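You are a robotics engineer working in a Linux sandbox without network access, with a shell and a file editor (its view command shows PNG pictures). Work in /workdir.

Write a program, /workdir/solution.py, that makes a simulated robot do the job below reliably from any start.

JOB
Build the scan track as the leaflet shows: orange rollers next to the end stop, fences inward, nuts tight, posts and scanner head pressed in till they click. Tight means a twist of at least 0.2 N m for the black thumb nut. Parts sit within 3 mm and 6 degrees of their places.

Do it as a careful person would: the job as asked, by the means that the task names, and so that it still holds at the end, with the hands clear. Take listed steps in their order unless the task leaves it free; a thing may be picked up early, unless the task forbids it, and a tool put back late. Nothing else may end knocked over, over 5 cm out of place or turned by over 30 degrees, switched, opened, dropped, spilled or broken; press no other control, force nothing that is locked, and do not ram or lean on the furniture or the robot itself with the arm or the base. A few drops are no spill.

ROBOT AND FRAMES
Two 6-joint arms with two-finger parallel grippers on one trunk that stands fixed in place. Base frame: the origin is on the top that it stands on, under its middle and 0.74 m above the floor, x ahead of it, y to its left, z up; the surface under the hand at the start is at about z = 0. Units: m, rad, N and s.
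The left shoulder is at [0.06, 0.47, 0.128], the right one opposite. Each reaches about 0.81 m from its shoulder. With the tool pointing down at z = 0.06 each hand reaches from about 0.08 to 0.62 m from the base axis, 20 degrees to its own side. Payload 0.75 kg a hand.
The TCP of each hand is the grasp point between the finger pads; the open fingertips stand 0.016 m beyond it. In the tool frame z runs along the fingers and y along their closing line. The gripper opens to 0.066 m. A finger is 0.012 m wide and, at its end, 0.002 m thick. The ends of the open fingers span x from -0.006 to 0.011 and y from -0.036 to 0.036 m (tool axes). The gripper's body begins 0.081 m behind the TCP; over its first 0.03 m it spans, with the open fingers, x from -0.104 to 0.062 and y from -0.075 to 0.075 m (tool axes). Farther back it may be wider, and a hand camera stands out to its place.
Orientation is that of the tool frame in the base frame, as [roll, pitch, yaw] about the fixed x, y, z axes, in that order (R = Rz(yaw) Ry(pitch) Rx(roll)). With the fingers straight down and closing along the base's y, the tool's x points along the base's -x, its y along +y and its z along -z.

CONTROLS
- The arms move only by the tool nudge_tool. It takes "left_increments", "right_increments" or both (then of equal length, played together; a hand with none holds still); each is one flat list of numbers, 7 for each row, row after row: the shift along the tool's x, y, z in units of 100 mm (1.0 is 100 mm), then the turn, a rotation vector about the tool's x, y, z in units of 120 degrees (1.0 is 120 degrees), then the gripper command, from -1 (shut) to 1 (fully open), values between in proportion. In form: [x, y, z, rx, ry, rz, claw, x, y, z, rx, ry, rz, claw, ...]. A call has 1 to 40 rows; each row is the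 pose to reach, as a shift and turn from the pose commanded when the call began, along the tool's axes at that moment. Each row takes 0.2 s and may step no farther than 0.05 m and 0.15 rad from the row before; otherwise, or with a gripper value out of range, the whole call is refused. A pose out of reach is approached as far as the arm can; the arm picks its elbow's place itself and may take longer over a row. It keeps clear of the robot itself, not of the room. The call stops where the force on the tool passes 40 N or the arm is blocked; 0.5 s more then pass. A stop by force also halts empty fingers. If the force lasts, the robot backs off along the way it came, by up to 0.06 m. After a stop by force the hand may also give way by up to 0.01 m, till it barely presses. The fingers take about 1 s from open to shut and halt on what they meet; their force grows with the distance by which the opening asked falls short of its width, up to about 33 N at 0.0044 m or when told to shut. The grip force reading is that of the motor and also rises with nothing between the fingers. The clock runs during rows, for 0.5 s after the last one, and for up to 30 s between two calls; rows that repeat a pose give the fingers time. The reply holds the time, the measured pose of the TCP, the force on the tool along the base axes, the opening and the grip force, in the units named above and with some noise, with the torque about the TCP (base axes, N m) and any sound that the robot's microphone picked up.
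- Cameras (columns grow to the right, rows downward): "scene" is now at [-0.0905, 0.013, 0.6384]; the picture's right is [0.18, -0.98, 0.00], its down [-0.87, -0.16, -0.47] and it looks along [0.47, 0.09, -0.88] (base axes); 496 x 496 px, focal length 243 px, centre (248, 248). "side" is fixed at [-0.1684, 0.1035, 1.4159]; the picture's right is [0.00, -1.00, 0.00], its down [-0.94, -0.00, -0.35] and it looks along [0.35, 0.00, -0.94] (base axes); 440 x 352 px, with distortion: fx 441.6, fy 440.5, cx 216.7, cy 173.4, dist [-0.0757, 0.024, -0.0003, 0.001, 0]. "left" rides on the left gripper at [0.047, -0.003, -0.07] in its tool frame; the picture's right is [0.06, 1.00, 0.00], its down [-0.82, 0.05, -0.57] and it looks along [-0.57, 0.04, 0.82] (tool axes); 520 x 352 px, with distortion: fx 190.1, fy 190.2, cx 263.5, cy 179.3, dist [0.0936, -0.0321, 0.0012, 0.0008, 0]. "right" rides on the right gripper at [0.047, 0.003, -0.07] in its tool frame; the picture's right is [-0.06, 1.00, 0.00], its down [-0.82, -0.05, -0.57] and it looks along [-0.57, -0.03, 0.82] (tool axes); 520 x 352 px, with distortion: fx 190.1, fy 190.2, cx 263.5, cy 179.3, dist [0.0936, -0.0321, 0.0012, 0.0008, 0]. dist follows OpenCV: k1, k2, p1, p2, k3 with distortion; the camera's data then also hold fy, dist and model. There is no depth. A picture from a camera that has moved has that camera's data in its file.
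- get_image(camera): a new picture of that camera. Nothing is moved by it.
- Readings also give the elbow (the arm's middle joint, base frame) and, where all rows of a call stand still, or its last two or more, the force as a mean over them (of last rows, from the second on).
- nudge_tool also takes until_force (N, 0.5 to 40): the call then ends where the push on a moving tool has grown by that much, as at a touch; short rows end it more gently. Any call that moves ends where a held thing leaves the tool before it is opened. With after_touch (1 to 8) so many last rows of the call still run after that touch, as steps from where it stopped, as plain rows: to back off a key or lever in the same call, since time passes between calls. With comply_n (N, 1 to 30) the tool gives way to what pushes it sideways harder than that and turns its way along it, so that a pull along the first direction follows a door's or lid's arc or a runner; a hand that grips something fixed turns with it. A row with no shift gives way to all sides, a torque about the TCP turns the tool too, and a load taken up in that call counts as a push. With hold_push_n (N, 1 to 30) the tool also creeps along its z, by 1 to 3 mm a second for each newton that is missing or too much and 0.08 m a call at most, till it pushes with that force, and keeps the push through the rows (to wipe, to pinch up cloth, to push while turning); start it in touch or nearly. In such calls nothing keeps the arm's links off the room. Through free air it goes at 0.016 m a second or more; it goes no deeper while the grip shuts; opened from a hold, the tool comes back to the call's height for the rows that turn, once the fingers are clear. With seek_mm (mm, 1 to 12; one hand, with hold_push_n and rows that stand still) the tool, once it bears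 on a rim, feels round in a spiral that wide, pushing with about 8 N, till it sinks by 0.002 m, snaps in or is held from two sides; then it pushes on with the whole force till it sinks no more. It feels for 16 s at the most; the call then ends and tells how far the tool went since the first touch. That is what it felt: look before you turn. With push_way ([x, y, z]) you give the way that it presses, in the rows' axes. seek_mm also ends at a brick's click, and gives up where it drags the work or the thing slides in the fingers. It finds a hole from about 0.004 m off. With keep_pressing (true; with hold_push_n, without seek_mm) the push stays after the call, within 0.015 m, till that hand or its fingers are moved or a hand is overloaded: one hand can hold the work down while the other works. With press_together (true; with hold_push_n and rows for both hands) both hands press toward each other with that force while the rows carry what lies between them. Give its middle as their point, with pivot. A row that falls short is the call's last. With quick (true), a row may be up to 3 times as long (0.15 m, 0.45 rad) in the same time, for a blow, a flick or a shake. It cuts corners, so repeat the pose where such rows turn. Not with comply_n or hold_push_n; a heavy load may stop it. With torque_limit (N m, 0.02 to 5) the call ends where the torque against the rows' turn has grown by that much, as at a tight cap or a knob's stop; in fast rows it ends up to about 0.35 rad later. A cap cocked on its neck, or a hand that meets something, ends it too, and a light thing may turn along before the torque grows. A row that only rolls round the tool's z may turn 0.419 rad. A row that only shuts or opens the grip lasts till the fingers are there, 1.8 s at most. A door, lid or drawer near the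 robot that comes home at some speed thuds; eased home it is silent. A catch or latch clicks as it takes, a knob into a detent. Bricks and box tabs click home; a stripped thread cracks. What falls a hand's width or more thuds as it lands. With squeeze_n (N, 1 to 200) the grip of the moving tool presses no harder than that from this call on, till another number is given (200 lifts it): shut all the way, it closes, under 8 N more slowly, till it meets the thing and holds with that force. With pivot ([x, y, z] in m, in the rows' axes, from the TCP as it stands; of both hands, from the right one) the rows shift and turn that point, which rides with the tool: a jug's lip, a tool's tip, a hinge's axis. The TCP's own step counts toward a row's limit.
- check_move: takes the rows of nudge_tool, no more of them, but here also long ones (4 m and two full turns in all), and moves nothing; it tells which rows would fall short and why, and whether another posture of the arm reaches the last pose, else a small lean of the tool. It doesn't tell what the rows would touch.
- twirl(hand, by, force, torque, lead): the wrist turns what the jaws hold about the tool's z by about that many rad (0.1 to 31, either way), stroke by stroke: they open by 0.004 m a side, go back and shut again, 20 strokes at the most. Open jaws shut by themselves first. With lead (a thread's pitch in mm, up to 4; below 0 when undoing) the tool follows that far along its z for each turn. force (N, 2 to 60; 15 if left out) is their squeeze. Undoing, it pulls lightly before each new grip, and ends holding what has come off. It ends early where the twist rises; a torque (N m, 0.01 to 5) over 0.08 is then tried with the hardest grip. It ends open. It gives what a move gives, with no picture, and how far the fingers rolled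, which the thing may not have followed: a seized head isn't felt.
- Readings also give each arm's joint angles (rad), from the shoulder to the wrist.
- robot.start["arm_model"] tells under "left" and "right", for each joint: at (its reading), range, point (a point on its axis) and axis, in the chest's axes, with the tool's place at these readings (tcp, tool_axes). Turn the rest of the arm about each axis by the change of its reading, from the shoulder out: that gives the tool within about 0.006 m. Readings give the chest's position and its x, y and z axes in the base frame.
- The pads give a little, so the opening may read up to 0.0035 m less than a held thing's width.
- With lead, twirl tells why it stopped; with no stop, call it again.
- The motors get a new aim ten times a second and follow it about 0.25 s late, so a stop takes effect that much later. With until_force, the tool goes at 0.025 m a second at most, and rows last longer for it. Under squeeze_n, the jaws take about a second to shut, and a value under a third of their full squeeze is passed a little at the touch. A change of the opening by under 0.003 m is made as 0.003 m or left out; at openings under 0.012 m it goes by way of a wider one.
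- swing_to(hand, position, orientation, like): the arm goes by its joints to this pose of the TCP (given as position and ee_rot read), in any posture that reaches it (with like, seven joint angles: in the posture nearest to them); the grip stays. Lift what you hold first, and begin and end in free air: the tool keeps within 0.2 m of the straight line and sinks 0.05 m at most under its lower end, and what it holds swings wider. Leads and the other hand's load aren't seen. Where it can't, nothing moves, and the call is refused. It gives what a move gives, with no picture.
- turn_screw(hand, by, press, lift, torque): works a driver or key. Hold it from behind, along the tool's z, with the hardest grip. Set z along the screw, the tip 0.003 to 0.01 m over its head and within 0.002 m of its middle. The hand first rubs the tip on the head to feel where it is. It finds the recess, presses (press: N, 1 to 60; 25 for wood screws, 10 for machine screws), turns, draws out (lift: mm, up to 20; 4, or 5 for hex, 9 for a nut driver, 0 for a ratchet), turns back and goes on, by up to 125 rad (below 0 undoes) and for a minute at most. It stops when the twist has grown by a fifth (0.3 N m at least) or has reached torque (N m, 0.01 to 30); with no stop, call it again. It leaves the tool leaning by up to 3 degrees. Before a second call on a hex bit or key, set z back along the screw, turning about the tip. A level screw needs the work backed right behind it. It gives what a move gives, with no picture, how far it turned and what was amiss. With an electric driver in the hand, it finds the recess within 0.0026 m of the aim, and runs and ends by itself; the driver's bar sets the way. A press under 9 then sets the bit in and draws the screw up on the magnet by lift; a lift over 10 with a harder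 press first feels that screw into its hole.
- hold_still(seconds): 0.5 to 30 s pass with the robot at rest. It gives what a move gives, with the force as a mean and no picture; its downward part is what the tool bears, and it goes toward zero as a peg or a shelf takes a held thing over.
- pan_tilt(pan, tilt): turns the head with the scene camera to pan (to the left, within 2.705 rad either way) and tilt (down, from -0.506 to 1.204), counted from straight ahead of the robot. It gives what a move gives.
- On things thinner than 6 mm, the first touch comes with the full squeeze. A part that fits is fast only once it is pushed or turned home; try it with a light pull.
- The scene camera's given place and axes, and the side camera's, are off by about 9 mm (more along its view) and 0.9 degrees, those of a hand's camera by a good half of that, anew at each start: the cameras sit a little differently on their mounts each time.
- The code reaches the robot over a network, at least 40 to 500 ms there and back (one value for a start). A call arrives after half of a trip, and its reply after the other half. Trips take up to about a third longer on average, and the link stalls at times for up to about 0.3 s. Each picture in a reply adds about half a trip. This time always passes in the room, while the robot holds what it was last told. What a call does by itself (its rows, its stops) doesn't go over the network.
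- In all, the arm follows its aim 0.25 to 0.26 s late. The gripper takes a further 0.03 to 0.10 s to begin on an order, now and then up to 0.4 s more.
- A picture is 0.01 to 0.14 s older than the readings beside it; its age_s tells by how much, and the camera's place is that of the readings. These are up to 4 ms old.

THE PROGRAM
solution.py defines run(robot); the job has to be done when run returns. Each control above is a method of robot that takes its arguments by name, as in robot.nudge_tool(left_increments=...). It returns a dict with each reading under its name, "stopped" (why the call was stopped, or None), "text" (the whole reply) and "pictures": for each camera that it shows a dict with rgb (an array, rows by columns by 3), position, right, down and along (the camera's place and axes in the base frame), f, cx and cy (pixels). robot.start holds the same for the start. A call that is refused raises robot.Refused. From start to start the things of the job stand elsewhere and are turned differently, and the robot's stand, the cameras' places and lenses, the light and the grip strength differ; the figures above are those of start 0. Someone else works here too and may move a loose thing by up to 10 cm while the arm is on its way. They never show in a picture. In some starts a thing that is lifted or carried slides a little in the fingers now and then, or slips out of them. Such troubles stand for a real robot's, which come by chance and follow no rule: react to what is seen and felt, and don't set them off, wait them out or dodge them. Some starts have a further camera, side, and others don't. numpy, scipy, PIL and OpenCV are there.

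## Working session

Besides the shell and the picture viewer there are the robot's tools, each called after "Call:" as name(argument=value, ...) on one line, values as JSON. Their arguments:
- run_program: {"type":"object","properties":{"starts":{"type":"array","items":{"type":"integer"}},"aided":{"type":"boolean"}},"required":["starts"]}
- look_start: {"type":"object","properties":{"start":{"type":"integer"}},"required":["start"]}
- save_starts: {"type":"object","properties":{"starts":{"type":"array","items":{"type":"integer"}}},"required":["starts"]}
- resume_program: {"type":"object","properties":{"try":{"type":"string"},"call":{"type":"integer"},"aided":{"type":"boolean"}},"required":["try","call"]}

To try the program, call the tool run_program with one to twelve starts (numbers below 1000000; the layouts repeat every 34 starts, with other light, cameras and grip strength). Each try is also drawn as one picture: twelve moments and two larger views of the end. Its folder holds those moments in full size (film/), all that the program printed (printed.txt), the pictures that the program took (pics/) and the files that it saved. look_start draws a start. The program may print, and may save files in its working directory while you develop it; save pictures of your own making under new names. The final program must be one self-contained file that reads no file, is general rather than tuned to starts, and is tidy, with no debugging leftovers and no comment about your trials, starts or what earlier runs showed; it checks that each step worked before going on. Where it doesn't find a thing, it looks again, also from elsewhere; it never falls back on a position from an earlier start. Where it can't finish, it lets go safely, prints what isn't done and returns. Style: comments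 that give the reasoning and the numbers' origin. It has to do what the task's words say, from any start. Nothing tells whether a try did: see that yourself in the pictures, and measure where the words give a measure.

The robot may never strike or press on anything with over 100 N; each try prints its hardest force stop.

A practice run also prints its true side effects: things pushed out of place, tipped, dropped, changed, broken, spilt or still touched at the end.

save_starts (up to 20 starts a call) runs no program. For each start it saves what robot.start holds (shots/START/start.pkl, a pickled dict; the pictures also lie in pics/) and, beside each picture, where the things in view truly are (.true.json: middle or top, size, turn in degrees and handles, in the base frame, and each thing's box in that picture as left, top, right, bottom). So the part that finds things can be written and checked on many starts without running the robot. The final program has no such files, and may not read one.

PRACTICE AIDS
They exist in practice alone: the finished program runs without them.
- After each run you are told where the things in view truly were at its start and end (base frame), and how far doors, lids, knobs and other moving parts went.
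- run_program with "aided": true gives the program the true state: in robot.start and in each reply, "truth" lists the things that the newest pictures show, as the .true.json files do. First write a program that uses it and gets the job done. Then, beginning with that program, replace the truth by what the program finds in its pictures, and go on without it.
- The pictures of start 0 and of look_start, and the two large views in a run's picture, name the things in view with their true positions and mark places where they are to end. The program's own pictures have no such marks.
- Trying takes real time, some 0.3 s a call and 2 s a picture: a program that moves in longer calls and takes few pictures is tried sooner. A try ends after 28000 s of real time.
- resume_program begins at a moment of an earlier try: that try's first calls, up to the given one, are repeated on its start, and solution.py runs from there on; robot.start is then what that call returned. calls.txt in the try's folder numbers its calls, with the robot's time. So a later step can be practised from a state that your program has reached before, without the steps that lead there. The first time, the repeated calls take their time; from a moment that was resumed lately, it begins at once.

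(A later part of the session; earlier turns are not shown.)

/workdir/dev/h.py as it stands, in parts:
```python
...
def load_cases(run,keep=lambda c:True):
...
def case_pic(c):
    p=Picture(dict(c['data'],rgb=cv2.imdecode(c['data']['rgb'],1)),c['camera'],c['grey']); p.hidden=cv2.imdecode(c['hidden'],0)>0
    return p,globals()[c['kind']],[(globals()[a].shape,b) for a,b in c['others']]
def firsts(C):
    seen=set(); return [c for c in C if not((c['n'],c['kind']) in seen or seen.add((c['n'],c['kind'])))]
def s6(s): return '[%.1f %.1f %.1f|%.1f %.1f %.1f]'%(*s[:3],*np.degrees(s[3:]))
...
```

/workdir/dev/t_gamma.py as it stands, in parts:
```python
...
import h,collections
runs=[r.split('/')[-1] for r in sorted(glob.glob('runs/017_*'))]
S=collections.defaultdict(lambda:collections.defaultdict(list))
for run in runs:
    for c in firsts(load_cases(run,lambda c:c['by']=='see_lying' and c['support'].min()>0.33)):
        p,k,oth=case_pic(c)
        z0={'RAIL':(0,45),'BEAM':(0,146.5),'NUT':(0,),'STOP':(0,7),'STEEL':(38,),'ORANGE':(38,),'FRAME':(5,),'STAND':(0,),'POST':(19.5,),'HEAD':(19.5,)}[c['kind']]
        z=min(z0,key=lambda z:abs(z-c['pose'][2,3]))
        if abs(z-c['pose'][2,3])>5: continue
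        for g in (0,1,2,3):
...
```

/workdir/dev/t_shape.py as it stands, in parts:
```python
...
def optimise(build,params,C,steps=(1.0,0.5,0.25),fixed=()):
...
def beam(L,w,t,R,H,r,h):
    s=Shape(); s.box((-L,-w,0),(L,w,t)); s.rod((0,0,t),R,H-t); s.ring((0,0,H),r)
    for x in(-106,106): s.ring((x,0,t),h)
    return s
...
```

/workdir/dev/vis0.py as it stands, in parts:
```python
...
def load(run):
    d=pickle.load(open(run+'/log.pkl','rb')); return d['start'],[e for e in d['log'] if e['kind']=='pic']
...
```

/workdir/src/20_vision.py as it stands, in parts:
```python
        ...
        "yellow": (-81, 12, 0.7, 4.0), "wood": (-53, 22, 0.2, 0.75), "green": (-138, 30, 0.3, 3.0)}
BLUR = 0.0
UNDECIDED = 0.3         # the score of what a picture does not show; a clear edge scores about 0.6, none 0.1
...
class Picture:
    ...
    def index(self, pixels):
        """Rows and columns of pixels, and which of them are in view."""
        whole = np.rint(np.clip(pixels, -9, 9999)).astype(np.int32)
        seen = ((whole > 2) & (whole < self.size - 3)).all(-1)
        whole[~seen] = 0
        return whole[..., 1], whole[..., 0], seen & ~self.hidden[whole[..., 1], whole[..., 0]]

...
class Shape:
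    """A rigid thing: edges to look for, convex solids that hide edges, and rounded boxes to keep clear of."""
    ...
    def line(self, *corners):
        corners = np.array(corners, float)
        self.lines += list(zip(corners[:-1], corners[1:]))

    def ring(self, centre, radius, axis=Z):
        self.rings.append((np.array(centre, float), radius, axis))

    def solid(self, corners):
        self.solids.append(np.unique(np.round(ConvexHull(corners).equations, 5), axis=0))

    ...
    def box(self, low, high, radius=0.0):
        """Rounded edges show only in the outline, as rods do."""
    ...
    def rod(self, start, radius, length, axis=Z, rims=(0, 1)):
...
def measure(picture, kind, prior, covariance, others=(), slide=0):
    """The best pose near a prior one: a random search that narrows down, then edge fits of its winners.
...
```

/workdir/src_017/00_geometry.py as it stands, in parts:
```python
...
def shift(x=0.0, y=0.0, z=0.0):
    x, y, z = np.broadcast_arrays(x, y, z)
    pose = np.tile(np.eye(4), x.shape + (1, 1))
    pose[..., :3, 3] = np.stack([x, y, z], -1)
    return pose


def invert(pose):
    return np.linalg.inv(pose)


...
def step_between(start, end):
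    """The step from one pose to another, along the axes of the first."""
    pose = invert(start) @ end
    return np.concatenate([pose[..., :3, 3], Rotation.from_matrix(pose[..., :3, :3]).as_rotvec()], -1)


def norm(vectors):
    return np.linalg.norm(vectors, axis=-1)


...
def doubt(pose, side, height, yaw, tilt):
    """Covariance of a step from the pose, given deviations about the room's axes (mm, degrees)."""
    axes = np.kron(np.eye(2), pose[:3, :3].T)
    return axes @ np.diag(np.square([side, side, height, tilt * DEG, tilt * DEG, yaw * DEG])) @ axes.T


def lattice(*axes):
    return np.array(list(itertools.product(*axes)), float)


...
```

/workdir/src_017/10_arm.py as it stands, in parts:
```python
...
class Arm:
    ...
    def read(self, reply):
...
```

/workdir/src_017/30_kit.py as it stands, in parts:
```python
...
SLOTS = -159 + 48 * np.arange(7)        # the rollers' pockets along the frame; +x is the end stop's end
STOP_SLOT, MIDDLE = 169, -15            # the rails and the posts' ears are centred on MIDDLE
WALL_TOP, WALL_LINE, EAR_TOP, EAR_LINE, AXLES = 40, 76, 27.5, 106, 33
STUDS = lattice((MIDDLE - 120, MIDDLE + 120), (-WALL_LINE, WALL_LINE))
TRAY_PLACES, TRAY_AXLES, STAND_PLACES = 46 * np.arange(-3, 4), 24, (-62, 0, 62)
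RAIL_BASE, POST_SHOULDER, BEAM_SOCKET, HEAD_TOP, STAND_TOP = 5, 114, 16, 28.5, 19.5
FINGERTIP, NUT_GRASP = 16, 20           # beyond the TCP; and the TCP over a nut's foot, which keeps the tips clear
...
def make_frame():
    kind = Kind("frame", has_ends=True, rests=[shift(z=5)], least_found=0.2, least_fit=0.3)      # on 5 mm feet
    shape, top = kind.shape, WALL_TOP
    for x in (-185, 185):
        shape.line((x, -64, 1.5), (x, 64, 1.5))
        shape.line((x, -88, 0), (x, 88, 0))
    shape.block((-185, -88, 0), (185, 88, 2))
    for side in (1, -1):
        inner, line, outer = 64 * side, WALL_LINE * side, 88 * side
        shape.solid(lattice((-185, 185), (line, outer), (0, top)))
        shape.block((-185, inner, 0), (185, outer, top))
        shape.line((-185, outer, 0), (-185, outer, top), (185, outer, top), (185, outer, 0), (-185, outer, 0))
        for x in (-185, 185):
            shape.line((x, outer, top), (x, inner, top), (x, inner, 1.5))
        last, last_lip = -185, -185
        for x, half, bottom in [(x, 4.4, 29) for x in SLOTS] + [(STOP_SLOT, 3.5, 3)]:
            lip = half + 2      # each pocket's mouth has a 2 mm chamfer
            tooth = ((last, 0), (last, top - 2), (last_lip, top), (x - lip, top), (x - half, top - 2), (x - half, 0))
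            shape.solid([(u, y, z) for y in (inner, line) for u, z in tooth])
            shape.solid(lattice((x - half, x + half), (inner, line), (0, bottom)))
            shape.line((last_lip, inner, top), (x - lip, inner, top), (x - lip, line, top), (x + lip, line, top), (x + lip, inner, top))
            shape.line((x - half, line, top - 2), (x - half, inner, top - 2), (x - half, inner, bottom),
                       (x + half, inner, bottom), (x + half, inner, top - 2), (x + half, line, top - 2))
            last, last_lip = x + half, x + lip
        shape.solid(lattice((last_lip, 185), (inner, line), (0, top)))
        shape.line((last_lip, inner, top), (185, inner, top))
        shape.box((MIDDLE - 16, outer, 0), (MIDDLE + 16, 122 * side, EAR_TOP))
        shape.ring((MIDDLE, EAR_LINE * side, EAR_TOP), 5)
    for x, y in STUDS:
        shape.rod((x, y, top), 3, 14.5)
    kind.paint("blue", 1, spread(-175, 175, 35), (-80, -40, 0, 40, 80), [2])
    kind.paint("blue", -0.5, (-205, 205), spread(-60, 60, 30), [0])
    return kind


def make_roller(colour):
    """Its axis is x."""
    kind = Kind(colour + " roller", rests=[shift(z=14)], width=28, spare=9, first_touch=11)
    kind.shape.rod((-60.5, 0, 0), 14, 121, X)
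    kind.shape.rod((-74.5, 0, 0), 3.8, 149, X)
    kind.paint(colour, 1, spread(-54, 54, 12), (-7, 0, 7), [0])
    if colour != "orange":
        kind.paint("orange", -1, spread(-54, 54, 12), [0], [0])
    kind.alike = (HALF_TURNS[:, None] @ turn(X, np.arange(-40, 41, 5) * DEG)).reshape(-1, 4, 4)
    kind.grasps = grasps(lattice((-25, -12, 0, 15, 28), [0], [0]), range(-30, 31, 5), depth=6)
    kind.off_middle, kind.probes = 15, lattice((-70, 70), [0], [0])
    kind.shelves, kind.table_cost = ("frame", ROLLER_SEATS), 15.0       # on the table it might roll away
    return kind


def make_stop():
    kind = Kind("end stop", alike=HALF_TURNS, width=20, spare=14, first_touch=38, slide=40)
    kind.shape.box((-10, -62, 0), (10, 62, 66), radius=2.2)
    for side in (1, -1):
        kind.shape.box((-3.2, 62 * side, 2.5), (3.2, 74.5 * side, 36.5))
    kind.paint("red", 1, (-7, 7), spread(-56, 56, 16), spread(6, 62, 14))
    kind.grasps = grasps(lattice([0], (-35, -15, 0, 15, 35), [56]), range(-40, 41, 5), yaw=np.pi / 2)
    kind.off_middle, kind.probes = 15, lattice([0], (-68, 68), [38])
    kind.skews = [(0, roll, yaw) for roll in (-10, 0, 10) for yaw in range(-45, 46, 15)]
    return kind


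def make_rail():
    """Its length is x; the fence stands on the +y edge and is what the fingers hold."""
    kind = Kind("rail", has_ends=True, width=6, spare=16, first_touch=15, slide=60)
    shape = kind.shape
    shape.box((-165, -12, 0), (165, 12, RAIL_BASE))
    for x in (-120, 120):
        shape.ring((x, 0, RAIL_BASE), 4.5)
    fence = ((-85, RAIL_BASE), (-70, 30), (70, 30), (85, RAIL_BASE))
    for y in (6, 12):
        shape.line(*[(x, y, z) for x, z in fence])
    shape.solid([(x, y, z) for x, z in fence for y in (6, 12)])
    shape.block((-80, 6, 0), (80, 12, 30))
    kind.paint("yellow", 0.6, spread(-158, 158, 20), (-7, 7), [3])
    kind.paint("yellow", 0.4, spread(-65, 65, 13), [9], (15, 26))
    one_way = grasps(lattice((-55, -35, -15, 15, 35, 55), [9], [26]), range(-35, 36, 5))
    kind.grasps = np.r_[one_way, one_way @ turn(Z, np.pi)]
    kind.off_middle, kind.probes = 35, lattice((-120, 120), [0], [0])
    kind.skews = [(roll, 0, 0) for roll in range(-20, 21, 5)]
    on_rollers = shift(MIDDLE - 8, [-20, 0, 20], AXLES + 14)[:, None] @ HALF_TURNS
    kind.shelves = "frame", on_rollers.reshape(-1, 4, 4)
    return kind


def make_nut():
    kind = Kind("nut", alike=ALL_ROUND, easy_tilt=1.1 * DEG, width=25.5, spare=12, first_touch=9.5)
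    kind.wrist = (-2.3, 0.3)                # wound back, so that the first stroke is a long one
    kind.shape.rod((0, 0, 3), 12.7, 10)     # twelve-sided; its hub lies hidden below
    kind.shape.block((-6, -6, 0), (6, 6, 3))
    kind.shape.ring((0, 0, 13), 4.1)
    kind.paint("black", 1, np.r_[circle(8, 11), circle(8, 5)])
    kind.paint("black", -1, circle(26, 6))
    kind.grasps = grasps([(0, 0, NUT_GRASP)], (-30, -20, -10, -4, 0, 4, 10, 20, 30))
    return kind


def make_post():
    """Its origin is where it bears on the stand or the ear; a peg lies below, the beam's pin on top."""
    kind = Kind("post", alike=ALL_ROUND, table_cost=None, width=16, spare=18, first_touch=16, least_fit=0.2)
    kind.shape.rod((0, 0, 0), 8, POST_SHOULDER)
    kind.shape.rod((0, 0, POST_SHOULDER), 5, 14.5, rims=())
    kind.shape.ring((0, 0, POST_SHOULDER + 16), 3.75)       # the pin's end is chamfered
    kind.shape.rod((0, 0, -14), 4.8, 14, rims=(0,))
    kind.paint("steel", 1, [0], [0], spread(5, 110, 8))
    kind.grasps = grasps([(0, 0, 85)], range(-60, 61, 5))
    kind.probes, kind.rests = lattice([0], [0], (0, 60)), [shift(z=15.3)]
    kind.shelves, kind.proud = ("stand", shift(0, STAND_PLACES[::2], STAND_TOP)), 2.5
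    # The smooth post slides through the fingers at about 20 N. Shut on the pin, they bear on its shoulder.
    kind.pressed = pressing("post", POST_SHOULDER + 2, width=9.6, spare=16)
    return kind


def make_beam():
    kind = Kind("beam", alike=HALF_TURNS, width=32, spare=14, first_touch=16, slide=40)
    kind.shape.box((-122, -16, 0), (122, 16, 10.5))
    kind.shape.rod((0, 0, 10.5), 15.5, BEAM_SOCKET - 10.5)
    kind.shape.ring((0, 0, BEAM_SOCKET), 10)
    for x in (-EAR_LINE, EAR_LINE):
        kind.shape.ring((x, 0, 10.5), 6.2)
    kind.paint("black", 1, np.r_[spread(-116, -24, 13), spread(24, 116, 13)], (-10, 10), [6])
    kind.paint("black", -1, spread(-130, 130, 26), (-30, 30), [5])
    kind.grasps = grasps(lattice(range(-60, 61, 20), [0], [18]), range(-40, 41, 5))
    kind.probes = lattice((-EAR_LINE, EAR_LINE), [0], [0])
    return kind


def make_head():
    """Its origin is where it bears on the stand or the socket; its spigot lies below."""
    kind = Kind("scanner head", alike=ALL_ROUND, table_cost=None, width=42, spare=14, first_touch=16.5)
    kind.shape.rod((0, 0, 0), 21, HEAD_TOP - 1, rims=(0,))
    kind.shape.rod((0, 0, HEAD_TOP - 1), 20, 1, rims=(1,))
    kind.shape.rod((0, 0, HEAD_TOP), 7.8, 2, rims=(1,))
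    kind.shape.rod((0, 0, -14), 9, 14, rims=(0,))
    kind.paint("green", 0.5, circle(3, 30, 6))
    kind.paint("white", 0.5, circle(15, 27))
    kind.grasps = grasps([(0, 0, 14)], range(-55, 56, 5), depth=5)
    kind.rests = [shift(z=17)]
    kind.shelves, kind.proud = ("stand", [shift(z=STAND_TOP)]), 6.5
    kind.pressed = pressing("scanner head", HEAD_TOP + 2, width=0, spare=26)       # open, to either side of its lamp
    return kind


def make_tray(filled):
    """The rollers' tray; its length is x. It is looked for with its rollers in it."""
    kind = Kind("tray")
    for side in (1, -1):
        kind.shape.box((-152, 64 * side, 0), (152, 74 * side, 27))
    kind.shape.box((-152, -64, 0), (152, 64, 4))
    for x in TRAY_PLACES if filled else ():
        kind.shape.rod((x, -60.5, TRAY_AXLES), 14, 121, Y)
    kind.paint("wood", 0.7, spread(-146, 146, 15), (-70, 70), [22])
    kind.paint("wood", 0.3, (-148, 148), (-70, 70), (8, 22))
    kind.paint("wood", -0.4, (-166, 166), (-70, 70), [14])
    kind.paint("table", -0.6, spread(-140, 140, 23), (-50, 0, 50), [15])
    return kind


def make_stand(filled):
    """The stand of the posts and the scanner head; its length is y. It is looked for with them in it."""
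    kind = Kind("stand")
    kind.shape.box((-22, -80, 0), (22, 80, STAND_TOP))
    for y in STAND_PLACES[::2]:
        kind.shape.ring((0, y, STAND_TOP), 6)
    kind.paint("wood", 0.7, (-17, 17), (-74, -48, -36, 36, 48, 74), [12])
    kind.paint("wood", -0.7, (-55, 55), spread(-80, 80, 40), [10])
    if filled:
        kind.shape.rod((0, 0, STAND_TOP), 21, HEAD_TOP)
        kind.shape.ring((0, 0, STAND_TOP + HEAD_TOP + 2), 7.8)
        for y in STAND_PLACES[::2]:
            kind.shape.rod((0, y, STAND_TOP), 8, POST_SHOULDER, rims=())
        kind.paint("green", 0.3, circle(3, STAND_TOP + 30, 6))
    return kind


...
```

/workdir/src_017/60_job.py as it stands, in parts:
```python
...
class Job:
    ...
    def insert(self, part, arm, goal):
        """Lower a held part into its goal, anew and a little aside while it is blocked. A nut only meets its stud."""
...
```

```bash
cd /workdir && sed -i 's/^BLUR = 0.0$/BLUR = 1.0/' src/20_vision.py && cat dev/t_shape.py && python3 - <<'E'
import json,glob
T=json.load(open(glob.glob('/workdir/shots/0/pics/*side*.true.json')[0]))
T=T if isinstance(T,list) else T.get('things',T)
for t in T: print({k:v for k,v in t.items() if k in('name','size','centre','middle','top')})
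E
```

```text
from h import *
def optimise(build,params,C,steps=(1.0,0.5,0.25),fixed=()):
    P=[case_pic(c) for c in C]; poses=[c['pose'] for c in C]
    for (p,_,_),c in zip(P,C): p.maps={}
    def ev(par,update=False):
        sh=build(**par); tot=[]
        for i,((pic,k,others),c) in enumerate(zip(P,C)):
            f=fit_edges(pic,sh,poses[i],c['prior'],c['covariance'],others); s=step_between(c['prior'],f.pose)
            tot.append(f.support.mean()-0.003*s@np.linalg.inv(c['covariance'])@s)
            if update: poses[i]=f.pose
        return np.mean(tot)
    best=ev(params,True); print('start %.3f'%best)
    for st in steps:
        for _ in range(2):
            for k in params:
                if k in fixed: continue
                for d in(st,-st):
                    moved=False
                    while True:
                        q=dict(params); q[k]+=d; v=ev(q)
                        if v>best+2e-4: best,params,moved=v,q,True
                        else: break
                    if moved: break
            best=ev(params,True)
        print(st,'%.3f'%best,params,flush=True)
    sh=build(**params); ims=[]
    for (pic,k,others),c,pose in zip(P,C,poses):
        f=fit_edges(pic,sh,pose,c['prior'],c['covariance'],others); print(c['run'],c['n'],c['by'],show(f.pose),s6(step_between(c['prior'],f.pose)),f.support)
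        im=bright(canvas(pic,2)); dots(im,Outline(pic,sh,f.pose,others).pixels,2,(0,255,0),1); ims.append(im[:,340:700])
    save(tile(ims[:8],4),sys.argv[1])
runs=['015_start0','015_start2','015_start5','015_start8']
def cs(kind,ok=lambda c:True): return [c for r in runs for c in firsts(load_cases(r,lambda c:c['kind']==kind)) if ok(c)]
def beam(L,w,t,R,H,r,h):
    s=Shape(); s.box((-L,-w,0),(L,w,t)); s.rod((0,0,t),R,H-t); s.ring((0,0,H),r)
    for x in(-106,106): s.ring((x,0,t),h)
    return s
def head(R,H,top,lamp,lh,sr,sl):
    s=Shape(); s.rod((0,0,0),R,H-1,rims=(0,)); s.rod((0,0,H-1),top,1,rims=(1,)); s.rod((0,0,H),lamp,max(lh,.2),rims=(1,)); s.rod((0,0,-sl),sr,sl,rims=(0,)); return s
def stop(w,L,H,c,tw,tL,tH,t0):
    s=Shape()
    s.line(*[(x*(w),y*(L-c),H-c) for x,y in((1,1),(1,-1))]); s.line(*[(x*(w),y*(L-c),H-c) for x,y in((-1,1),(-1,-1))])
    for y in(1,-1):
        s.line((w-c,y*L,H-c),(c-w,y*L,H-c)); s.line((w-c,y*L,c),(c-w,y*L,c))
        for x in(1,-1): s.line((x*(w-c/2),y*(L-c/2),c),(x*(w-c/2),y*(L-c/2),H-c))
        s.box((-tw,y*L,t0),(tw,y*tL,tH))
    for x in(1,-1): s.line((x*w,L-c,c),(x*w,c-L,c))
    s.solid(lattice((c/2-w,w-c/2),(c/2-L,L-c/2),(c/2,H-c/2)))
    return s
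def stop2(w,L,H,z0,tw,tL,tH,t0,r):
    s=Shape(); s.box((-w,-L,z0),(w,L,H),max(r,.3))
    for y in(1,-1): s.box((-tw,y*L,t0),(tw,y*tL,tH))
    return s
def post(R,S,r,T,top,pr,pl):
    s=Shape(); s.rod((0,0,0),R,S); s.rod((0,0,S),r,T-S-(r-top),rims=(0,)); s.ring((0,0,T),top); s.solid(circle(top,T,16).tolist()+circle(r*.99,T-(r-top),16).tolist()); s.rod((0,0,-pl),pr,pl,rims=(0,)); return s
w=sys.argv[1]
if w=='beam': optimise(beam,dict(L=122,w=16,t=10,R=15,H=16,r=10,h=5.5),cs('BEAM',lambda c:c['n'] in(737,740,748,756,801,806)),fixed=('L','w'))
if w=='head': optimise(head,dict(R=21,H=28.5,top=20,lamp=7.8,lh=2,sr=9,sl=14),cs('HEAD',lambda c:c['n'] in(808,811,818,840,863,885)),fixed=('R',))
if w=='stop': optimise(stop2,dict(w=10,L=62.5,H=66,z0=0,tw=3,tL=74.5,tH=37,t0=1,r=2.5),cs('STOP',lambda c:c['support'].min()>.1)[::2],fixed=('tL','w','H'))
if w=='post': optimise(post,dict(R=8,S=114.5,r=4.8,T=129.5,top=3.5,pr=4.8,pl=15.3),cs('POST',lambda c:c['support'].min()>.26)[::2],fixed=('R',))
{'name': 'track frame', 'centre': [0.235, 0.196, 0.03], 'size': [0.37, 0.244, 0.059]}
{'name': 'steel roller', 'centre': [0.278, 0.44, 0.024], 'size': [0.028, 0.028, 0.149]}
{'name': 'steel roller', 'centre': [0.368, 0.44, 0.024], 'size': [0.028, 0.028, 0.149]}
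{'name': 'steel roller', 'centre': [0.416, 0.44, 0.024], 'size': [0.028, 0.028, 0.149]}
{'name': 'steel roller', 'centre': [0.506, 0.44, 0.024], 'size': [0.028, 0.028, 0.149]}
{'name': 'steel roller', 'centre': [0.554, 0.44, 0.024], 'size': [0.028, 0.028, 0.149]}
{'name': 'brake roller', 'centre': [0.322, 0.44, 0.024], 'size': [0.028, 0.028, 0.149]}
{'name': 'brake roller', 'centre': [0.46, 0.44, 0.024], 'size': [0.028, 0.028, 0.149]}
{'name': 'end stop', 'centre': [0.573, -0.184, 0.033], 'size': [0.02, 0.149, 0.066]}
{'name': 'guide rail', 'centre': [0.469, 0.107, 0.015], 'size': [0.33, 0.024, 0.03]}
{'name': 'guide rail', 'centre': [0.529, 0.113, 0.015], 'size': [0.33, 0.024, 0.03]}
{'name': 'arch beam', 'centre': [0.406, -0.198, 0.008], 'size': [0.244, 0.032, 0.016]}
{'name': 'black thumb nut', 'centre': [0.207, -0.054, 0.007], 'size': [0.026, 0.026, 0.013]}
{'name': 'black thumb nut', 'centre': [0.205, -0.135, 0.007], 'size': [0.026, 0.026, 0.013]}
{'name': 'black thumb nut', 'centre': [0.348, -0.028, 0.007], 'size': [0.026, 0.026, 0.013]}
{'name': 'black thumb nut', 'centre': [0.267, -0.176, 0.007], 'size': [0.026, 0.026, 0.013]}
```

```bash
cd /workdir && python3 - <<'E'
s=open('dev/t_shape.py').read()
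head=s[:s.index("runs=['015")]
body=s[s.index("def beam("):s.index("w=sys.argv[1]")]
new=head+'''runs=[r.split('/')[-1] for r in sorted(glob.glob('runs/017_*'))]
def cs(kind,z,most=12,ok=lambda c:True):
    C=[c for r in runs for c in firsts(load_cases(r,lambda c:c['kind']==kind and c['by']=='see_lying' and c['support'].min()>.33 and abs(c['pose'][2,3]-z)<4)) if ok(c)]
    C=C[::max(1,len(C)//most)]
    for c in C:
        c['prior']=c['pose'].copy(); c['prior'][2,3]=z; c['covariance']=doubt(c['prior'],5,0.35,2,0.3)
    return C
'''+body+'''
def nut(R,z0,H,r):
    s=Shape(); s.rod((0,0,z0),R,H-z0); s.ring((0,0,H),r); return s
def stand(w,L,H,r):
    s=Shape(); s.box((-w,-L,0),(w,L,H))
    for y in(-62,62): s.ring((0,y,H),r)
    return s
def roller(R,L,r):
    s=Shape(); s.rod((-L,0,0),R,2*L,X); s.rod((-74.5,0,0),r,149,X); return s
def rail(t,y0,a,b,h):
    s=Shape(); s.box((-165,-12,0),(165,12,t))
    for x in(-120,120): s.ring((x,0,t),h)
    f=((-a,t),(-b,30),(b,30),(a,t))
    for y in(y0,12): s.line(*[(x,y,z) for x,z in f])
    for x,z in f: s.line((x,y0,z),(x,12,z))
    s.solid([(x,y,z) for x,z in f for y in(y0,12)]); return s
w=sys.argv[1]; st=(0.5,0.25)
if w=='beam': optimise(beam,dict(L=122,w=16,t=10.5,R=15.5,H=16,r=10,h=6.2),cs('BEAM',0,8),st,fixed=('L','w'))
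if w=='nut': optimise(nut,dict(R=13,z0=3,H=13,r=4.1),cs('NUT',0),st)
if w=='stand': optimise(stand,dict(w=22,L=80,H=19.5,r=6),cs('STAND',0),st)
if w=='steel': optimise(roller,dict(R=14,L=60.5,r=3.8),cs('STEEL',38),st)
if w=='rail': optimise(rail,dict(t=5,y0=6,a=85,b=70,h=4.5),cs('RAIL',0),st)
if w=='head': optimise(head,dict(R=21,H=28.5,top=20,lamp=7.8,lh=2,sr=9,sl=14),cs('HEAD',float(sys.argv[2])),st,fixed=('sr','sl'))
if w=='post': optimise(post,dict(R=8,S=114,r=5,T=130,top=3.75,pr=4.8,pl=14),cs('POST',float(sys.argv[2])),st,fixed=('pr','pl'))
'''
open('dev/t_shape2.py','w').write(new.replace("print(c['run'],c['n'],c['by'],","0 and print(c['run'],c['n'],c['by'],"))
E
(for k in beam nut stand; do echo $k; python3 dev/t_shape2.py $k; done > /tmp/a.txt 2>&1 &
for k in steel rail; do echo $k; python3 dev/t_shape2.py $k; done > /tmp/b.txt 2>&1 ; wait); cat /tmp/a.txt /tmp/b.txt
```

```text
beam
start 0.573
0.5 0.652 {'L': 122, 'w': 16, 't': 12.5, 'R': 15.5, 'H': 16.5, 'r': 10.5, 'h': 5.7}
0.25 0.663 {'L': 122, 'w': 16, 't': 12.25, 'R': 15.5, 'H': 16.25, 'r': 10.25, 'h': 5.95}
nut
start 0.513
0.5 0.558 {'R': 13, 'z0': 3.5, 'H': 12.0, 'r': 4.1}
0.25 0.574 {'R': 13, 'z0': 2.5, 'H': 11.75, 'r': 4.35}
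stand
start 0.531
0.5 0.550 {'w': 22.5, 'L': 80.5, 'H': 19.5, 'r': 6}
0.25 0.578 {'w': 22.25, 'L': 80.25, 'H': 20.0, 'r': 5.75}
steel
start 0.554
0.5 0.583 {'R': 14, 'L': 60.0, 'r': 2.8}
0.25 0.589 {'R': 13.75, 'L': 60.25, 'r': 2.8}
rail
start 0.561
0.5 0.587 {'t': 6.0, 'y0': 6, 'a': 85, 'b': 70, 'h': 4.5}
0.25 0.602 {'t': 6.0, 'y0': 6.25, 'a': 84.75, 'b': 70, 'h': 4.75}
```

```bash
cd /workdir && cat >> dev/t_shape2.py <<'E'
def frame(I,M,O,top,eT,eW,eL,hr,sh,sb,sr,sl,fl,z0,ph):
    shape=Shape()
    for x in (-185, 185):
        shape.line((x, -I, fl), (x, I, fl)); shape.line((x, -O, z0), (x, O, z0))
    for side in (1, -1):
        inner, line, outer = I * side, M * side, O * side
        shape.solid(lattice((-185, 185), (line, outer), (0, top)))
        shape.line((-185, outer, z0), (-185, outer, top), (185, outer, top), (185, outer, z0), (-185, outer, z0))
        for x in (-185, 185): shape.line((x, outer, top), (x, inner, top), (x, inner, fl))
        last, last_lip = -185, -185
        for x, half, bottom in [(x, sh, sb) for x in SLOTS] + [(STOP_SLOT, ph, 3)]:
            lip = half + 2
            tooth = ((last, 0), (last, top - 2), (last_lip, top), (x - lip, top), (x - half, top - 2), (x - half, 0))
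            shape.solid([(u, y, z) for y in (inner, line) for u, z in tooth])
            shape.solid(lattice((x - half, x + half), (inner, line), (0, bottom)))
            shape.line((last_lip, inner, top), (x - lip, inner, top), (x - lip, line, top), (x + lip, line, top), (x + lip, inner, top))
            shape.line((x - half, line, top - 2), (x - half, inner, top - 2), (x - half, inner, bottom), (x + half, inner, bottom), (x + half, inner, top - 2), (x + half, line, top - 2))
            last, last_lip = x + half, x + lip
        shape.solid(lattice((last_lip, 185), (inner, line), (0, top)))
        shape.line((last_lip, inner, top), (185, inner, top))
        shape.box((MIDDLE - eW, outer, z0), (MIDDLE + eW, eL * side, eT))
        shape.ring((MIDDLE, EAR_LINE * side, eT), hr)
    for x, y in STUDS: shape.rod((x, y, top), sr, sl)
    return shape
if w=='frame':
    C=[c for r in runs for c in firsts(load_cases(r,lambda c:c['kind']=='FRAME' and c['n']<75 and c['support'].min()>.45))]
    C=sorted(C,key=lambda c:norm(c['camera'][:3,3]-c['pose'][:3,3]))[:36:3]
    for c in C: c['prior']=c['pose']; c['covariance']=doubt(c['pose'],3,3,1,1)
    optimise(frame,dict(I=64,M=76,O=88,top=40,eT=27.5,eW=16,eL=122,hr=5,sh=4.4,sb=29,sr=3,sl=14.5,fl=1.5,z0=0,ph=3.5),C,(0.5,),fixed=('top','eL'))
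if w=='stop': optimise(stop2,dict(w=10,L=62,H=66,z0=0,tw=3.2,tL=74.5,tH=36.5,t0=2.5,r=2.2),cs('STOP',0),st,fixed=('tL','w','H'))
E
(for k in frame; do echo $k; python3 dev/t_shape2.py $k; done > /tmp/a.txt 2>&1 &
for k in "head 20" "post 20" stop; do echo $k; python3 dev/t_shape2.py $k; done > /tmp/b.txt 2>&1 ; wait); cat /tmp/a.txt /tmp/b.txt
```

```text
frame
start 0.541
0.5 0.585 {'I': 64, 'M': 76, 'O': 88, 'top': 40, 'eT': 27.0, 'eW': 16, 'eL': 122, 'hr': 5, 'sh': 4.4, 'sb': 29, 'sr': 3, 'sl': 14.0, 'fl': 1.5, 'z0': 1.5, 'ph': 3.5}
head 20
start 0.373
0.5 0.414 {'R': 20.5, 'H': 31.5, 'top': 20, 'lamp': 7.8, 'lh': 1.5, 'sr': 9, 'sl': 14}
0.25 0.422 {'R': 20.75, 'H': 31.25, 'top': 20.25, 'lamp': 7.55, 'lh': 1.5, 'sr': 9, 'sl': 14}
post 20
start 0.388
0.5 0.431 {'R': 8, 'S': 115.0, 'r': 5, 'T': 131.0, 'top': 3.75, 'pr': 4.8, 'pl': 14}
0.25 0.436 {'R': 8, 'S': 115.0, 'r': 5, 'T': 131.25, 'top': 3.5, 'pr': 4.8, 'pl': 14}
stop
start 0.550
0.5 0.563 {'w': 10, 'L': 62, 'H': 66, 'z0': -2.5, 'tw': 3.2, 'tL': 74.5, 'tH': 37.5, 't0': 2.5, 'r': 1.7000000000000002}
0.25 0.565 {'w': 10, 'L': 62, 'H': 66, 'z0': -2.5, 'tw': 2.95, 'tL': 74.5, 'tH': 37.5, 't0': 2.25, 'r': 1.7000000000000002}
```

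```bash
cd /workdir && cat >> dev/t_shape2.py <<'E'
if w=='head2':
    C=[c for r in runs for c in firsts(load_cases(r,lambda c:c['kind']=='HEAD' and c['support'].min()>.3))]
    print(len(C)); C=C[::2]
    for c in C: c['prior']=c['pose']; c['covariance']=doubt(c['pose'],2,2,1,1)
    optimise(head,dict(R=21,H=30,top=20,lamp=7.5,lh=1.5,sr=9,sl=14),C,st,fixed=('R',))
if w=='post2':
    C=[c for r in runs for c in firsts(load_cases(r,lambda c:c['kind']=='POST' and c['by']=='see_held' and c['support'].min()>.35))]
    print(len(C)); C=C[::2]
    for c in C: c['prior']=c['pose']; c['covariance']=doubt(c['pose'],2,2,1,1)
    optimise(post,dict(R=8,S=115,r=5,T=131,top=3.5,pr=4.8,pl=14),C,st,fixed=('R',))
E
(python3 dev/t_shape2.py head2 > /tmp/a.txt 2>&1 & python3 dev/t_shape2.py post2 > /tmp/b.txt 2>&1 ; wait); cat /tmp/a.txt /tmp/b.txt; python3 -c "
import cv2,numpy as np
a=cv2.imread('view/head2.png');b=cv2.imread('view/post2.png');print(a.shape,b.shape)
cv2.imwrite('view/a.png',np.vstack([a[:704][100:560],b[:704]]))"
```

```text
44
start 0.450
0.5 0.598 {'R': 21, 'H': 27.5, 'top': 20.5, 'lamp': 9.0, 'lh': 3.5, 'sr': 9.5, 'sl': 14}
0.25 0.607 {'R': 21, 'H': 27.5, 'top': 20.75, 'lamp': 9.0, 'lh': 3.75, 'sr': 9.5, 'sl': 14}
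31
start 0.504
0.5 0.505 {'R': 8, 'S': 115, 'r': 5, 'T': 131, 'top': 3.5, 'pr': 4.8, 'pl': 14}
0.25 0.505 {'R': 8, 'S': 115, 'r': 5, 'T': 131, 'top': 3.5, 'pr': 4.8, 'pl': 14.25}
(1408, 1440, 3) (1408, 1440, 3)
```

View /workdir/view/a.png

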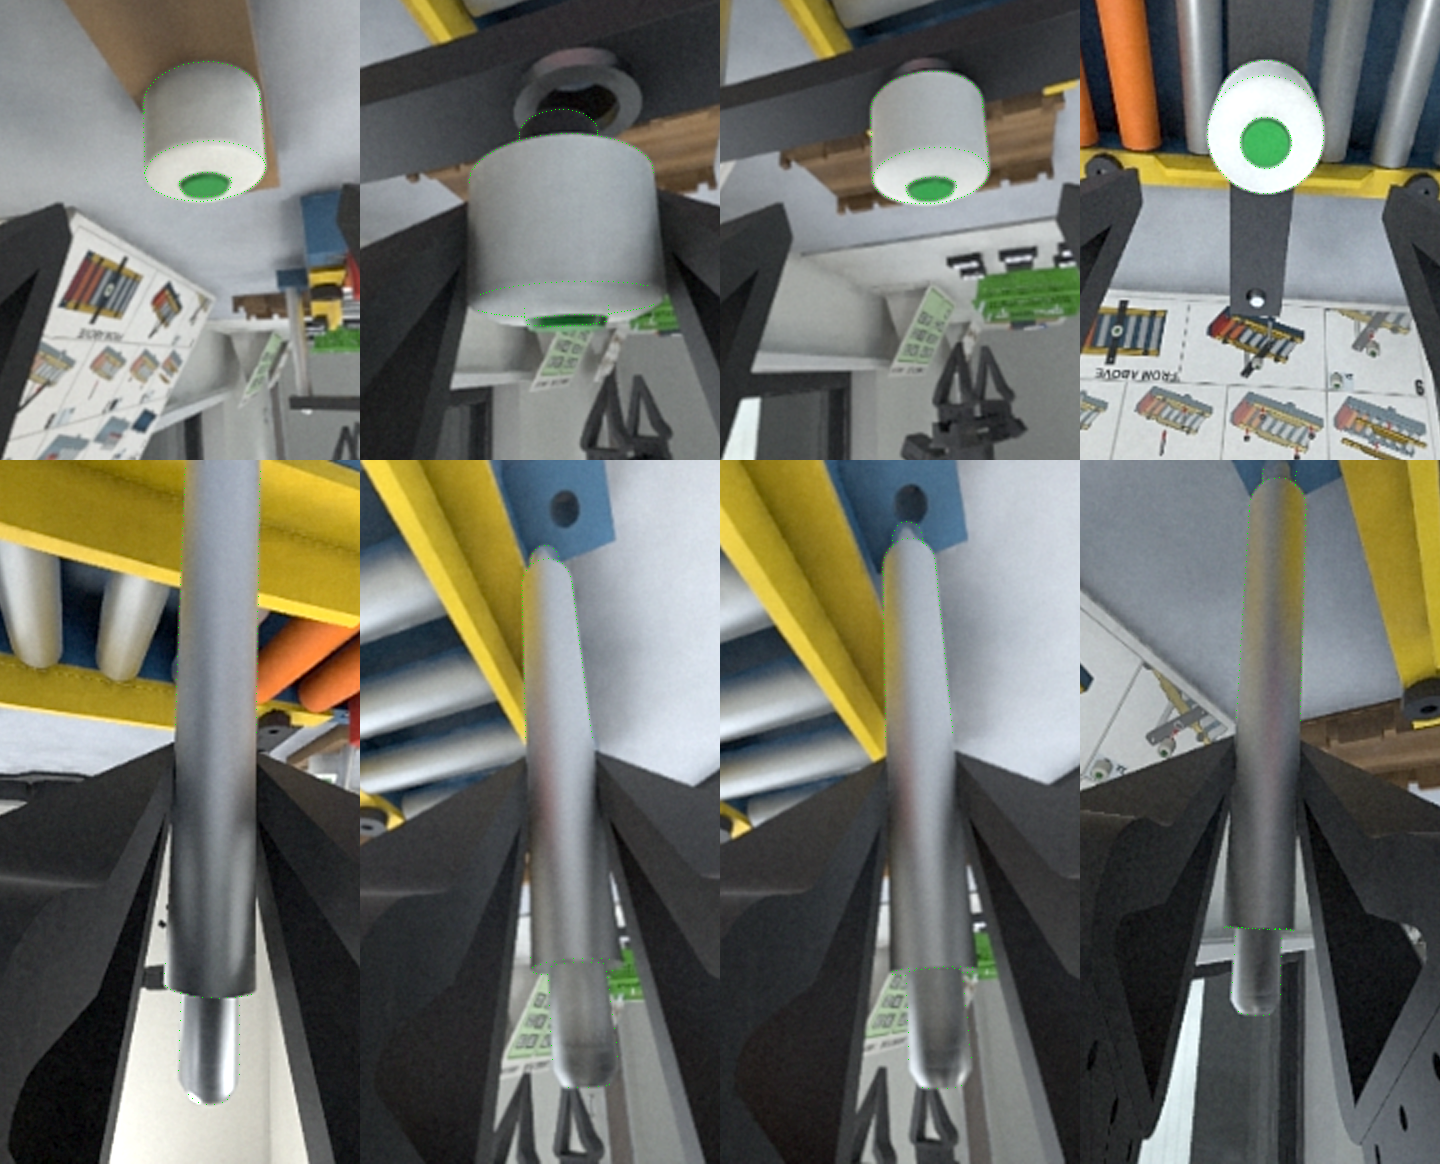

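```bash
cd /workdir && python3 - <<'E'
p='src/30_kit.py'; s=open(p).read()
def rep(a,b):
    global s
    assert a in s,a
    s=s.replace(a,b)
rep("WALL_TOP, WALL_LINE, EAR_TOP, EAR_LINE, AXLES = 40, 76, 27.5, 106, 33","WALL_TOP, WALL_LINE, EAR_TOP, EAR_LINE, AXLES = 40, 76, 27, 106, 33")
rep("RAIL_BASE, POST_SHOULDER, BEAM_SOCKET, HEAD_TOP, STAND_TOP = 5, 114, 16, 28.5, 19.5","RAIL_BASE, POST_SHOULDER, BEAM_SOCKET, HEAD_TOP, STAND_TOP = 6, 115, 16, 27.5, 20")
rep("    shape, top = kind.shape, WALL_TOP\n","    shape, low, top = kind.shape, 1.5, WALL_TOP\n")
rep("""        shape.line((x, -64, 1.5), (x, 64, 1.5))
        shape.line((x, -88, 0), (x, 88, 0))
""","""        shape.line((x, -88, low), (x, 88, low))
""")
rep("shape.line((-185, outer, 0), (-185, outer, top), (185, outer, top), (185, outer, 0), (-185, outer, 0))","shape.line((-185, outer, low), (-185, outer, top), (185, outer, top), (185, outer, low), (-185, outer, low))")
rep("(x, inner, top), (x, inner, 1.5))","(x, inner, top), (x, inner, low))")
rep("shape.box((MIDDLE - 16, outer, 0),","shape.box((MIDDLE - 16, outer, low),")
rep("shape.rod((x, y, top), 3, 14.5)","shape.rod((x, y, top), 3, 14)")
rep("kind.shape.rod((-60.5, 0, 0), 14, 121, X)","kind.shape.rod((-60, 0, 0), 14, 120, X)")
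rep("kind.shape.rod((x, -60.5, TRAY_AXLES), 14, 121, Y)","kind.shape.rod((x, -60, TRAY_AXLES), 14, 120, Y)")
rep("(10, 62, 66), radius=2.2)","(10, 62, 66), radius=1.8)")
rep("kind.shape.box((-3.2, 62 * side, 2.5), (3.2, 74.5 * side, 36.5))","kind.shape.box((-3, 62 * side, 2.5), (3, 74.5 * side, 37.5))")
rep("shape.ring((x, 0, RAIL_BASE), 4.5)","shape.ring((x, 0, RAIL_BASE), 4.7)")
rep("""    shape.solid([(x, y, z) for x, z in fence for y in (6, 12)])
""","""    for x, z in fence if CROSS else ():
        shape.line((x, 6, z), (x, 12, z))
    shape.solid([(x, y, z) for x, z in fence for y in (6, 12)])
""")
rep("def make_rail():","def make_rail(CROSS=True):")
rep("width=25.5, spare=12, first_touch=9.5)","width=25.5, spare=12, first_touch=8.5)")
rep("kind.shape.rod((0, 0, 3), 12.7, 10)     #","kind.shape.rod((0, 0, 2.5), 13, 9.5)    #")
rep("kind.shape.ring((0, 0, 13), 4.1)","kind.shape.ring((0, 0, 12), 4.3)")
rep("kind.shape.ring((0, 0, POST_SHOULDER + 16), 3.75)       #","kind.shape.ring((0, 0, POST_SHOULDER + 16), 3.5)        #")
rep("""    kind.shape.box((-122, -16, 0), (122, 16, 10.5))
    kind.shape.rod((0, 0, 10.5), 15.5, BEAM_SOCKET - 10.5)
    kind.shape.ring((0, 0, BEAM_SOCKET), 10)
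    for x in (-EAR_LINE, EAR_LINE):
        kind.shape.ring((x, 0, 10.5), 6.2)
""","""    kind.shape.box((-122, -16, 0), (122, 16, 12))
    kind.shape.rod((0, 0, 12), 15.5, BEAM_SOCKET - 12)
    kind.shape.ring((0, 0, BEAM_SOCKET), 10.2)
    for x in (-EAR_LINE, EAR_LINE):
        kind.shape.ring((x, 0, 12), 6)
""")
rep("""    kind.shape.rod((0, 0, 0), 21, HEAD_TOP - 1, rims=(0,))
    kind.shape.rod((0, 0, HEAD_TOP - 1), 20, 1, rims=(1,))
    kind.shape.rod((0, 0, HEAD_TOP), 7.8, 2, rims=(1,))
    kind.shape.rod((0, 0, -14), 9, 14, rims=(0,))
""","""    kind.shape.rod((0, 0, 0), 21, HEAD_TOP)
    kind.shape.rod((0, 0, HEAD_TOP), 9, 3.5, rims=(1,))
    kind.shape.rod((0, 0, -14), 9.5, 14, rims=(0,))
""")
rep("kind.shape.ring((0, y, STAND_TOP), 6)","kind.shape.ring((0, y, STAND_TOP), 5.8)")
rep("kind.shape.ring((0, 0, STAND_TOP + HEAD_TOP + 2), 7.8)","kind.shape.ring((0, 0, STAND_TOP + HEAD_TOP + 3.5), 9)")
open(p,'w').write(s)
E
cat > dev/t_rail.py <<'E'
import sys; sys.path.insert(0,'dev')
from h import *
runs=[r.split('/')[-1] for r in sorted(glob.glob('runs/017_*'))]
K=[make_rail(False),make_rail(True)]
for run in runs:
    C=firsts(load_cases(run,lambda c:c['kind']=='RAIL')); last=None
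    for c in C:
        first=c['by']=='see_held' and last=='see_lying'; last=c['by']
        if not(first or (run.endswith('53') and c['n']==359)): continue
        p,k,oth=case_pic(c); out=[]
        for k in K:
            f=measure(p,k,c['prior'],c['covariance'],oth); s=step_between(c['prior'],f.pose)
            xs=[]; sup=[]
            for d in(-40,-8,-4,4,8):
                pr=c['prior']@shift(d); g=measure(p,k,pr,c['covariance']*(9 if abs(d)<10 else 1),oth); xs.append(step_between(f.pose,g.pose)[0]); sup.append(g.support[0])
            out.append('%s %s back %s far %.2f'%(s6(s),f.support,np.round(xs[1:],1),sup[0]))
        print(run[4:],c['n'],'grasp x %.0f'%abs((invert(c['prior'])@p.pose)[0,3]),*out,sep='\n     ')
E
python3 dev/t_rail.py
```

```text
start1
     300
     grasp x 78
     [0.8 0.3 -1.3|0.0 -0.4 -0.2] [0.47 0.64 0.6 ] back [-0.1 -0.1 -0.  -0.1] far 0.39
     [0.6 0.3 -1.3|-0.0 -0.5 -0.2] [0.54 0.64 0.63] back [0.3 0.  0.1 0. ] far 0.38
start1
     325
     grasp x 73
     [1.5 -0.1 0.5|-0.2 -0.4 -0.3] [0.56 0.55 0.61] back [-2.   0.   0.1  0.1] far 0.11
     [1.5 -0.1 0.5|-0.2 -0.4 -0.3] [0.43 0.55 0.63] back [0.  0.  0.1 0.1] far 0.09
start10
     267
     grasp x 85
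     [-0.1 -0.1 2.2|-0.0 -0.7 -0.4] [0.59 0.66 0.73] back [-0.5 -0.3 -0.   0.4] far 0.43
     [-0.8 -0.1 2.2|-0.0 -0.8 -0.4] [0.45 0.65 0.63] back [-0. -0. -0. -0.] far 0.35
start10
     297
     grasp x 91
     [-0.2 -0.2 0.4|0.0 -0.4 -0.5] [0.54 0.7  0.75] back [-0.7 -0.4  0.2  0.5] far 0.48
     [-0.9 -0.2 0.3|-0.0 -0.5 -0.5] [0.51 0.7  0.63] back [-1.3 -0.   0.   0. ] far 0.38
start26
     264
     grasp x 110
     [-0.2 0.2 -0.3|0.3 -0.3 -0.1] [0.34 0.69 0.56] back [-0.7 -0.5  5.1  6.2] far 0.40
     [-0.2 0.2 -0.3|0.3 -0.4 -0.1] [0.42 0.69 0.49] back [0.1 0.  0.1 0.1] far 0.30
start26
     289
     grasp x 80
     [-0.5 0.3 1.0|0.9 0.3 -0.0] [0.47 0.57 0.69] back [-0.3 -0.1  0.1  0.3] far 0.43
     [0.3 0.3 1.0|0.7 0.4 -0.1] [0.29 0.57 0.62] back [-0.2 -0.1  0.5  0.4] far 0.20
start3
     259
     grasp x 88
     [0.6 0.4 -2.9|-0.2 -0.2 -0.1] [0.54 0.68 0.73] back [-0.2 -0.1  0.2  0.3] far 0.39
     [0.8 0.4 -2.9|-0.2 -0.1 -0.1] [0.42 0.68 0.66] back [-1.  0.  0.  0.] far 0.32
start3
     285
     grasp x 83
     [0.4 0.5 1.2|-0.3 0.0 -0.1] [0.64 0.63 0.8 ] back [-0.1  0.   0.2  0.4] far 0.42
     [0.1 0.4 1.1|-0.3 -0.0 -0.1] [0.42 0.63 0.7 ] back [-0.  -0.   0.3  0. ] far 0.38
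start31
     279
     grasp x 123
     [-0.2 0.4 1.9|0.1 -0.2 0.3] [0.47 0.63 0.66] back [ 0.1 -0.1 -0.  -0.1] far 0.34
     [0.3 0.5 1.9|0.2 -0.1 0.3] [0.31 0.64 0.52] back [-0.5 -0.  -0.  -0. ] far 0.12
start31
     315
     grasp x 105
     [0.3 0.4 1.7|0.3 0.0 0.3] [0.67 0.66 0.76] back [0. 0. 0. 0.] far 0.27
     [0.3 0.4 1.8|0.4 0.1 0.3] [0.62 0.66 0.65] back [-0.  0.  0.  0.] far 0.12
start50
     300
     grasp x 86
     [-0.2 -0.0 -1.2|0.1 -0.2 -0.1] [0.63 0.66 0.73] back [-0.7 -0.3  0.1  0.5] far 0.38
     [-1.3 0.0 -1.0|0.2 -0.3 -0.0] [0.43 0.65 0.66] back [-0. -0. -0. -0.] far 0.32
start50
     327
     grasp x 112
     [0.9 -0.3 0.4|0.0 0.5 -0.2] [0.56 0.67 0.7 ] back [0.  0.7 2.4 3.7] far 0.48
     [0.8 -0.3 0.5|0.0 0.5 -0.2] [0.53 0.67 0.63] back [-0.2  0.   0.   0.1] far 0.22
start53
     290
     grasp x 83
     [1.5 0.1 -0.5|-0.7 -0.3 -0.3] [0.57 0.67 0.68] back [0.1 0.3 0.5 0.6] far 0.10
     [0.7 0.1 -0.6|-0.7 -0.4 -0.3] [0.35 0.65 0.66] back [-0. -0.  0.  0.] far 0.08
start53
     351
     grasp x 77
     [-0.1 0.4 -0.8|0.7 0.6 -0.2] [0.36 0.56 0.44] back [-0.3 -0.2  0.   0.1] far 0.34
     [0.4 0.3 0.3|0.7 -0.2 -0.3] [0.25 0.57 0.59] back [ 0.9 -0.  -0.1  0.5] far 0.22
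start53
     359
     grasp x 78
     [0.5 -0.3 -1.2|-0.1 0.6 -0.3] [0.37 0.57 0.5 ] back [-0.5  0.   0.1  0.2] far 0.39
     [0.8 -0.4 -0.6|-0.1 0.1 -0.4] [0.22 0.58 0.6 ] back [-0.   0.   0.4  0.4] far 0.23
start9
     270
     grasp x 79
     [1.4 1.0 3.2|0.6 -0.3 0.6] [0.56 0.64 0.63] back [-3.7  0.1  0.2  0.3] far 0.30
     [1.7 1.0 3.1|0.6 -0.2 0.6] [0.36 0.64 0.58] back [-0.   0.   0.1  0.1] far 0.28
start9
     296
     grasp x 80
     [-1.1 0.9 -0.5|-0.2 -0.3 -0.4] [0.68 0.63 0.78] back [-0.6 -0.4 -0.2 -0.1] far 0.35
     [-1.0 0.8 -0.6|-0.2 -0.4 -0.4] [0.47 0.63 0.71] back [-0.1 -0.1 -0.   0. ] far 0.32
```

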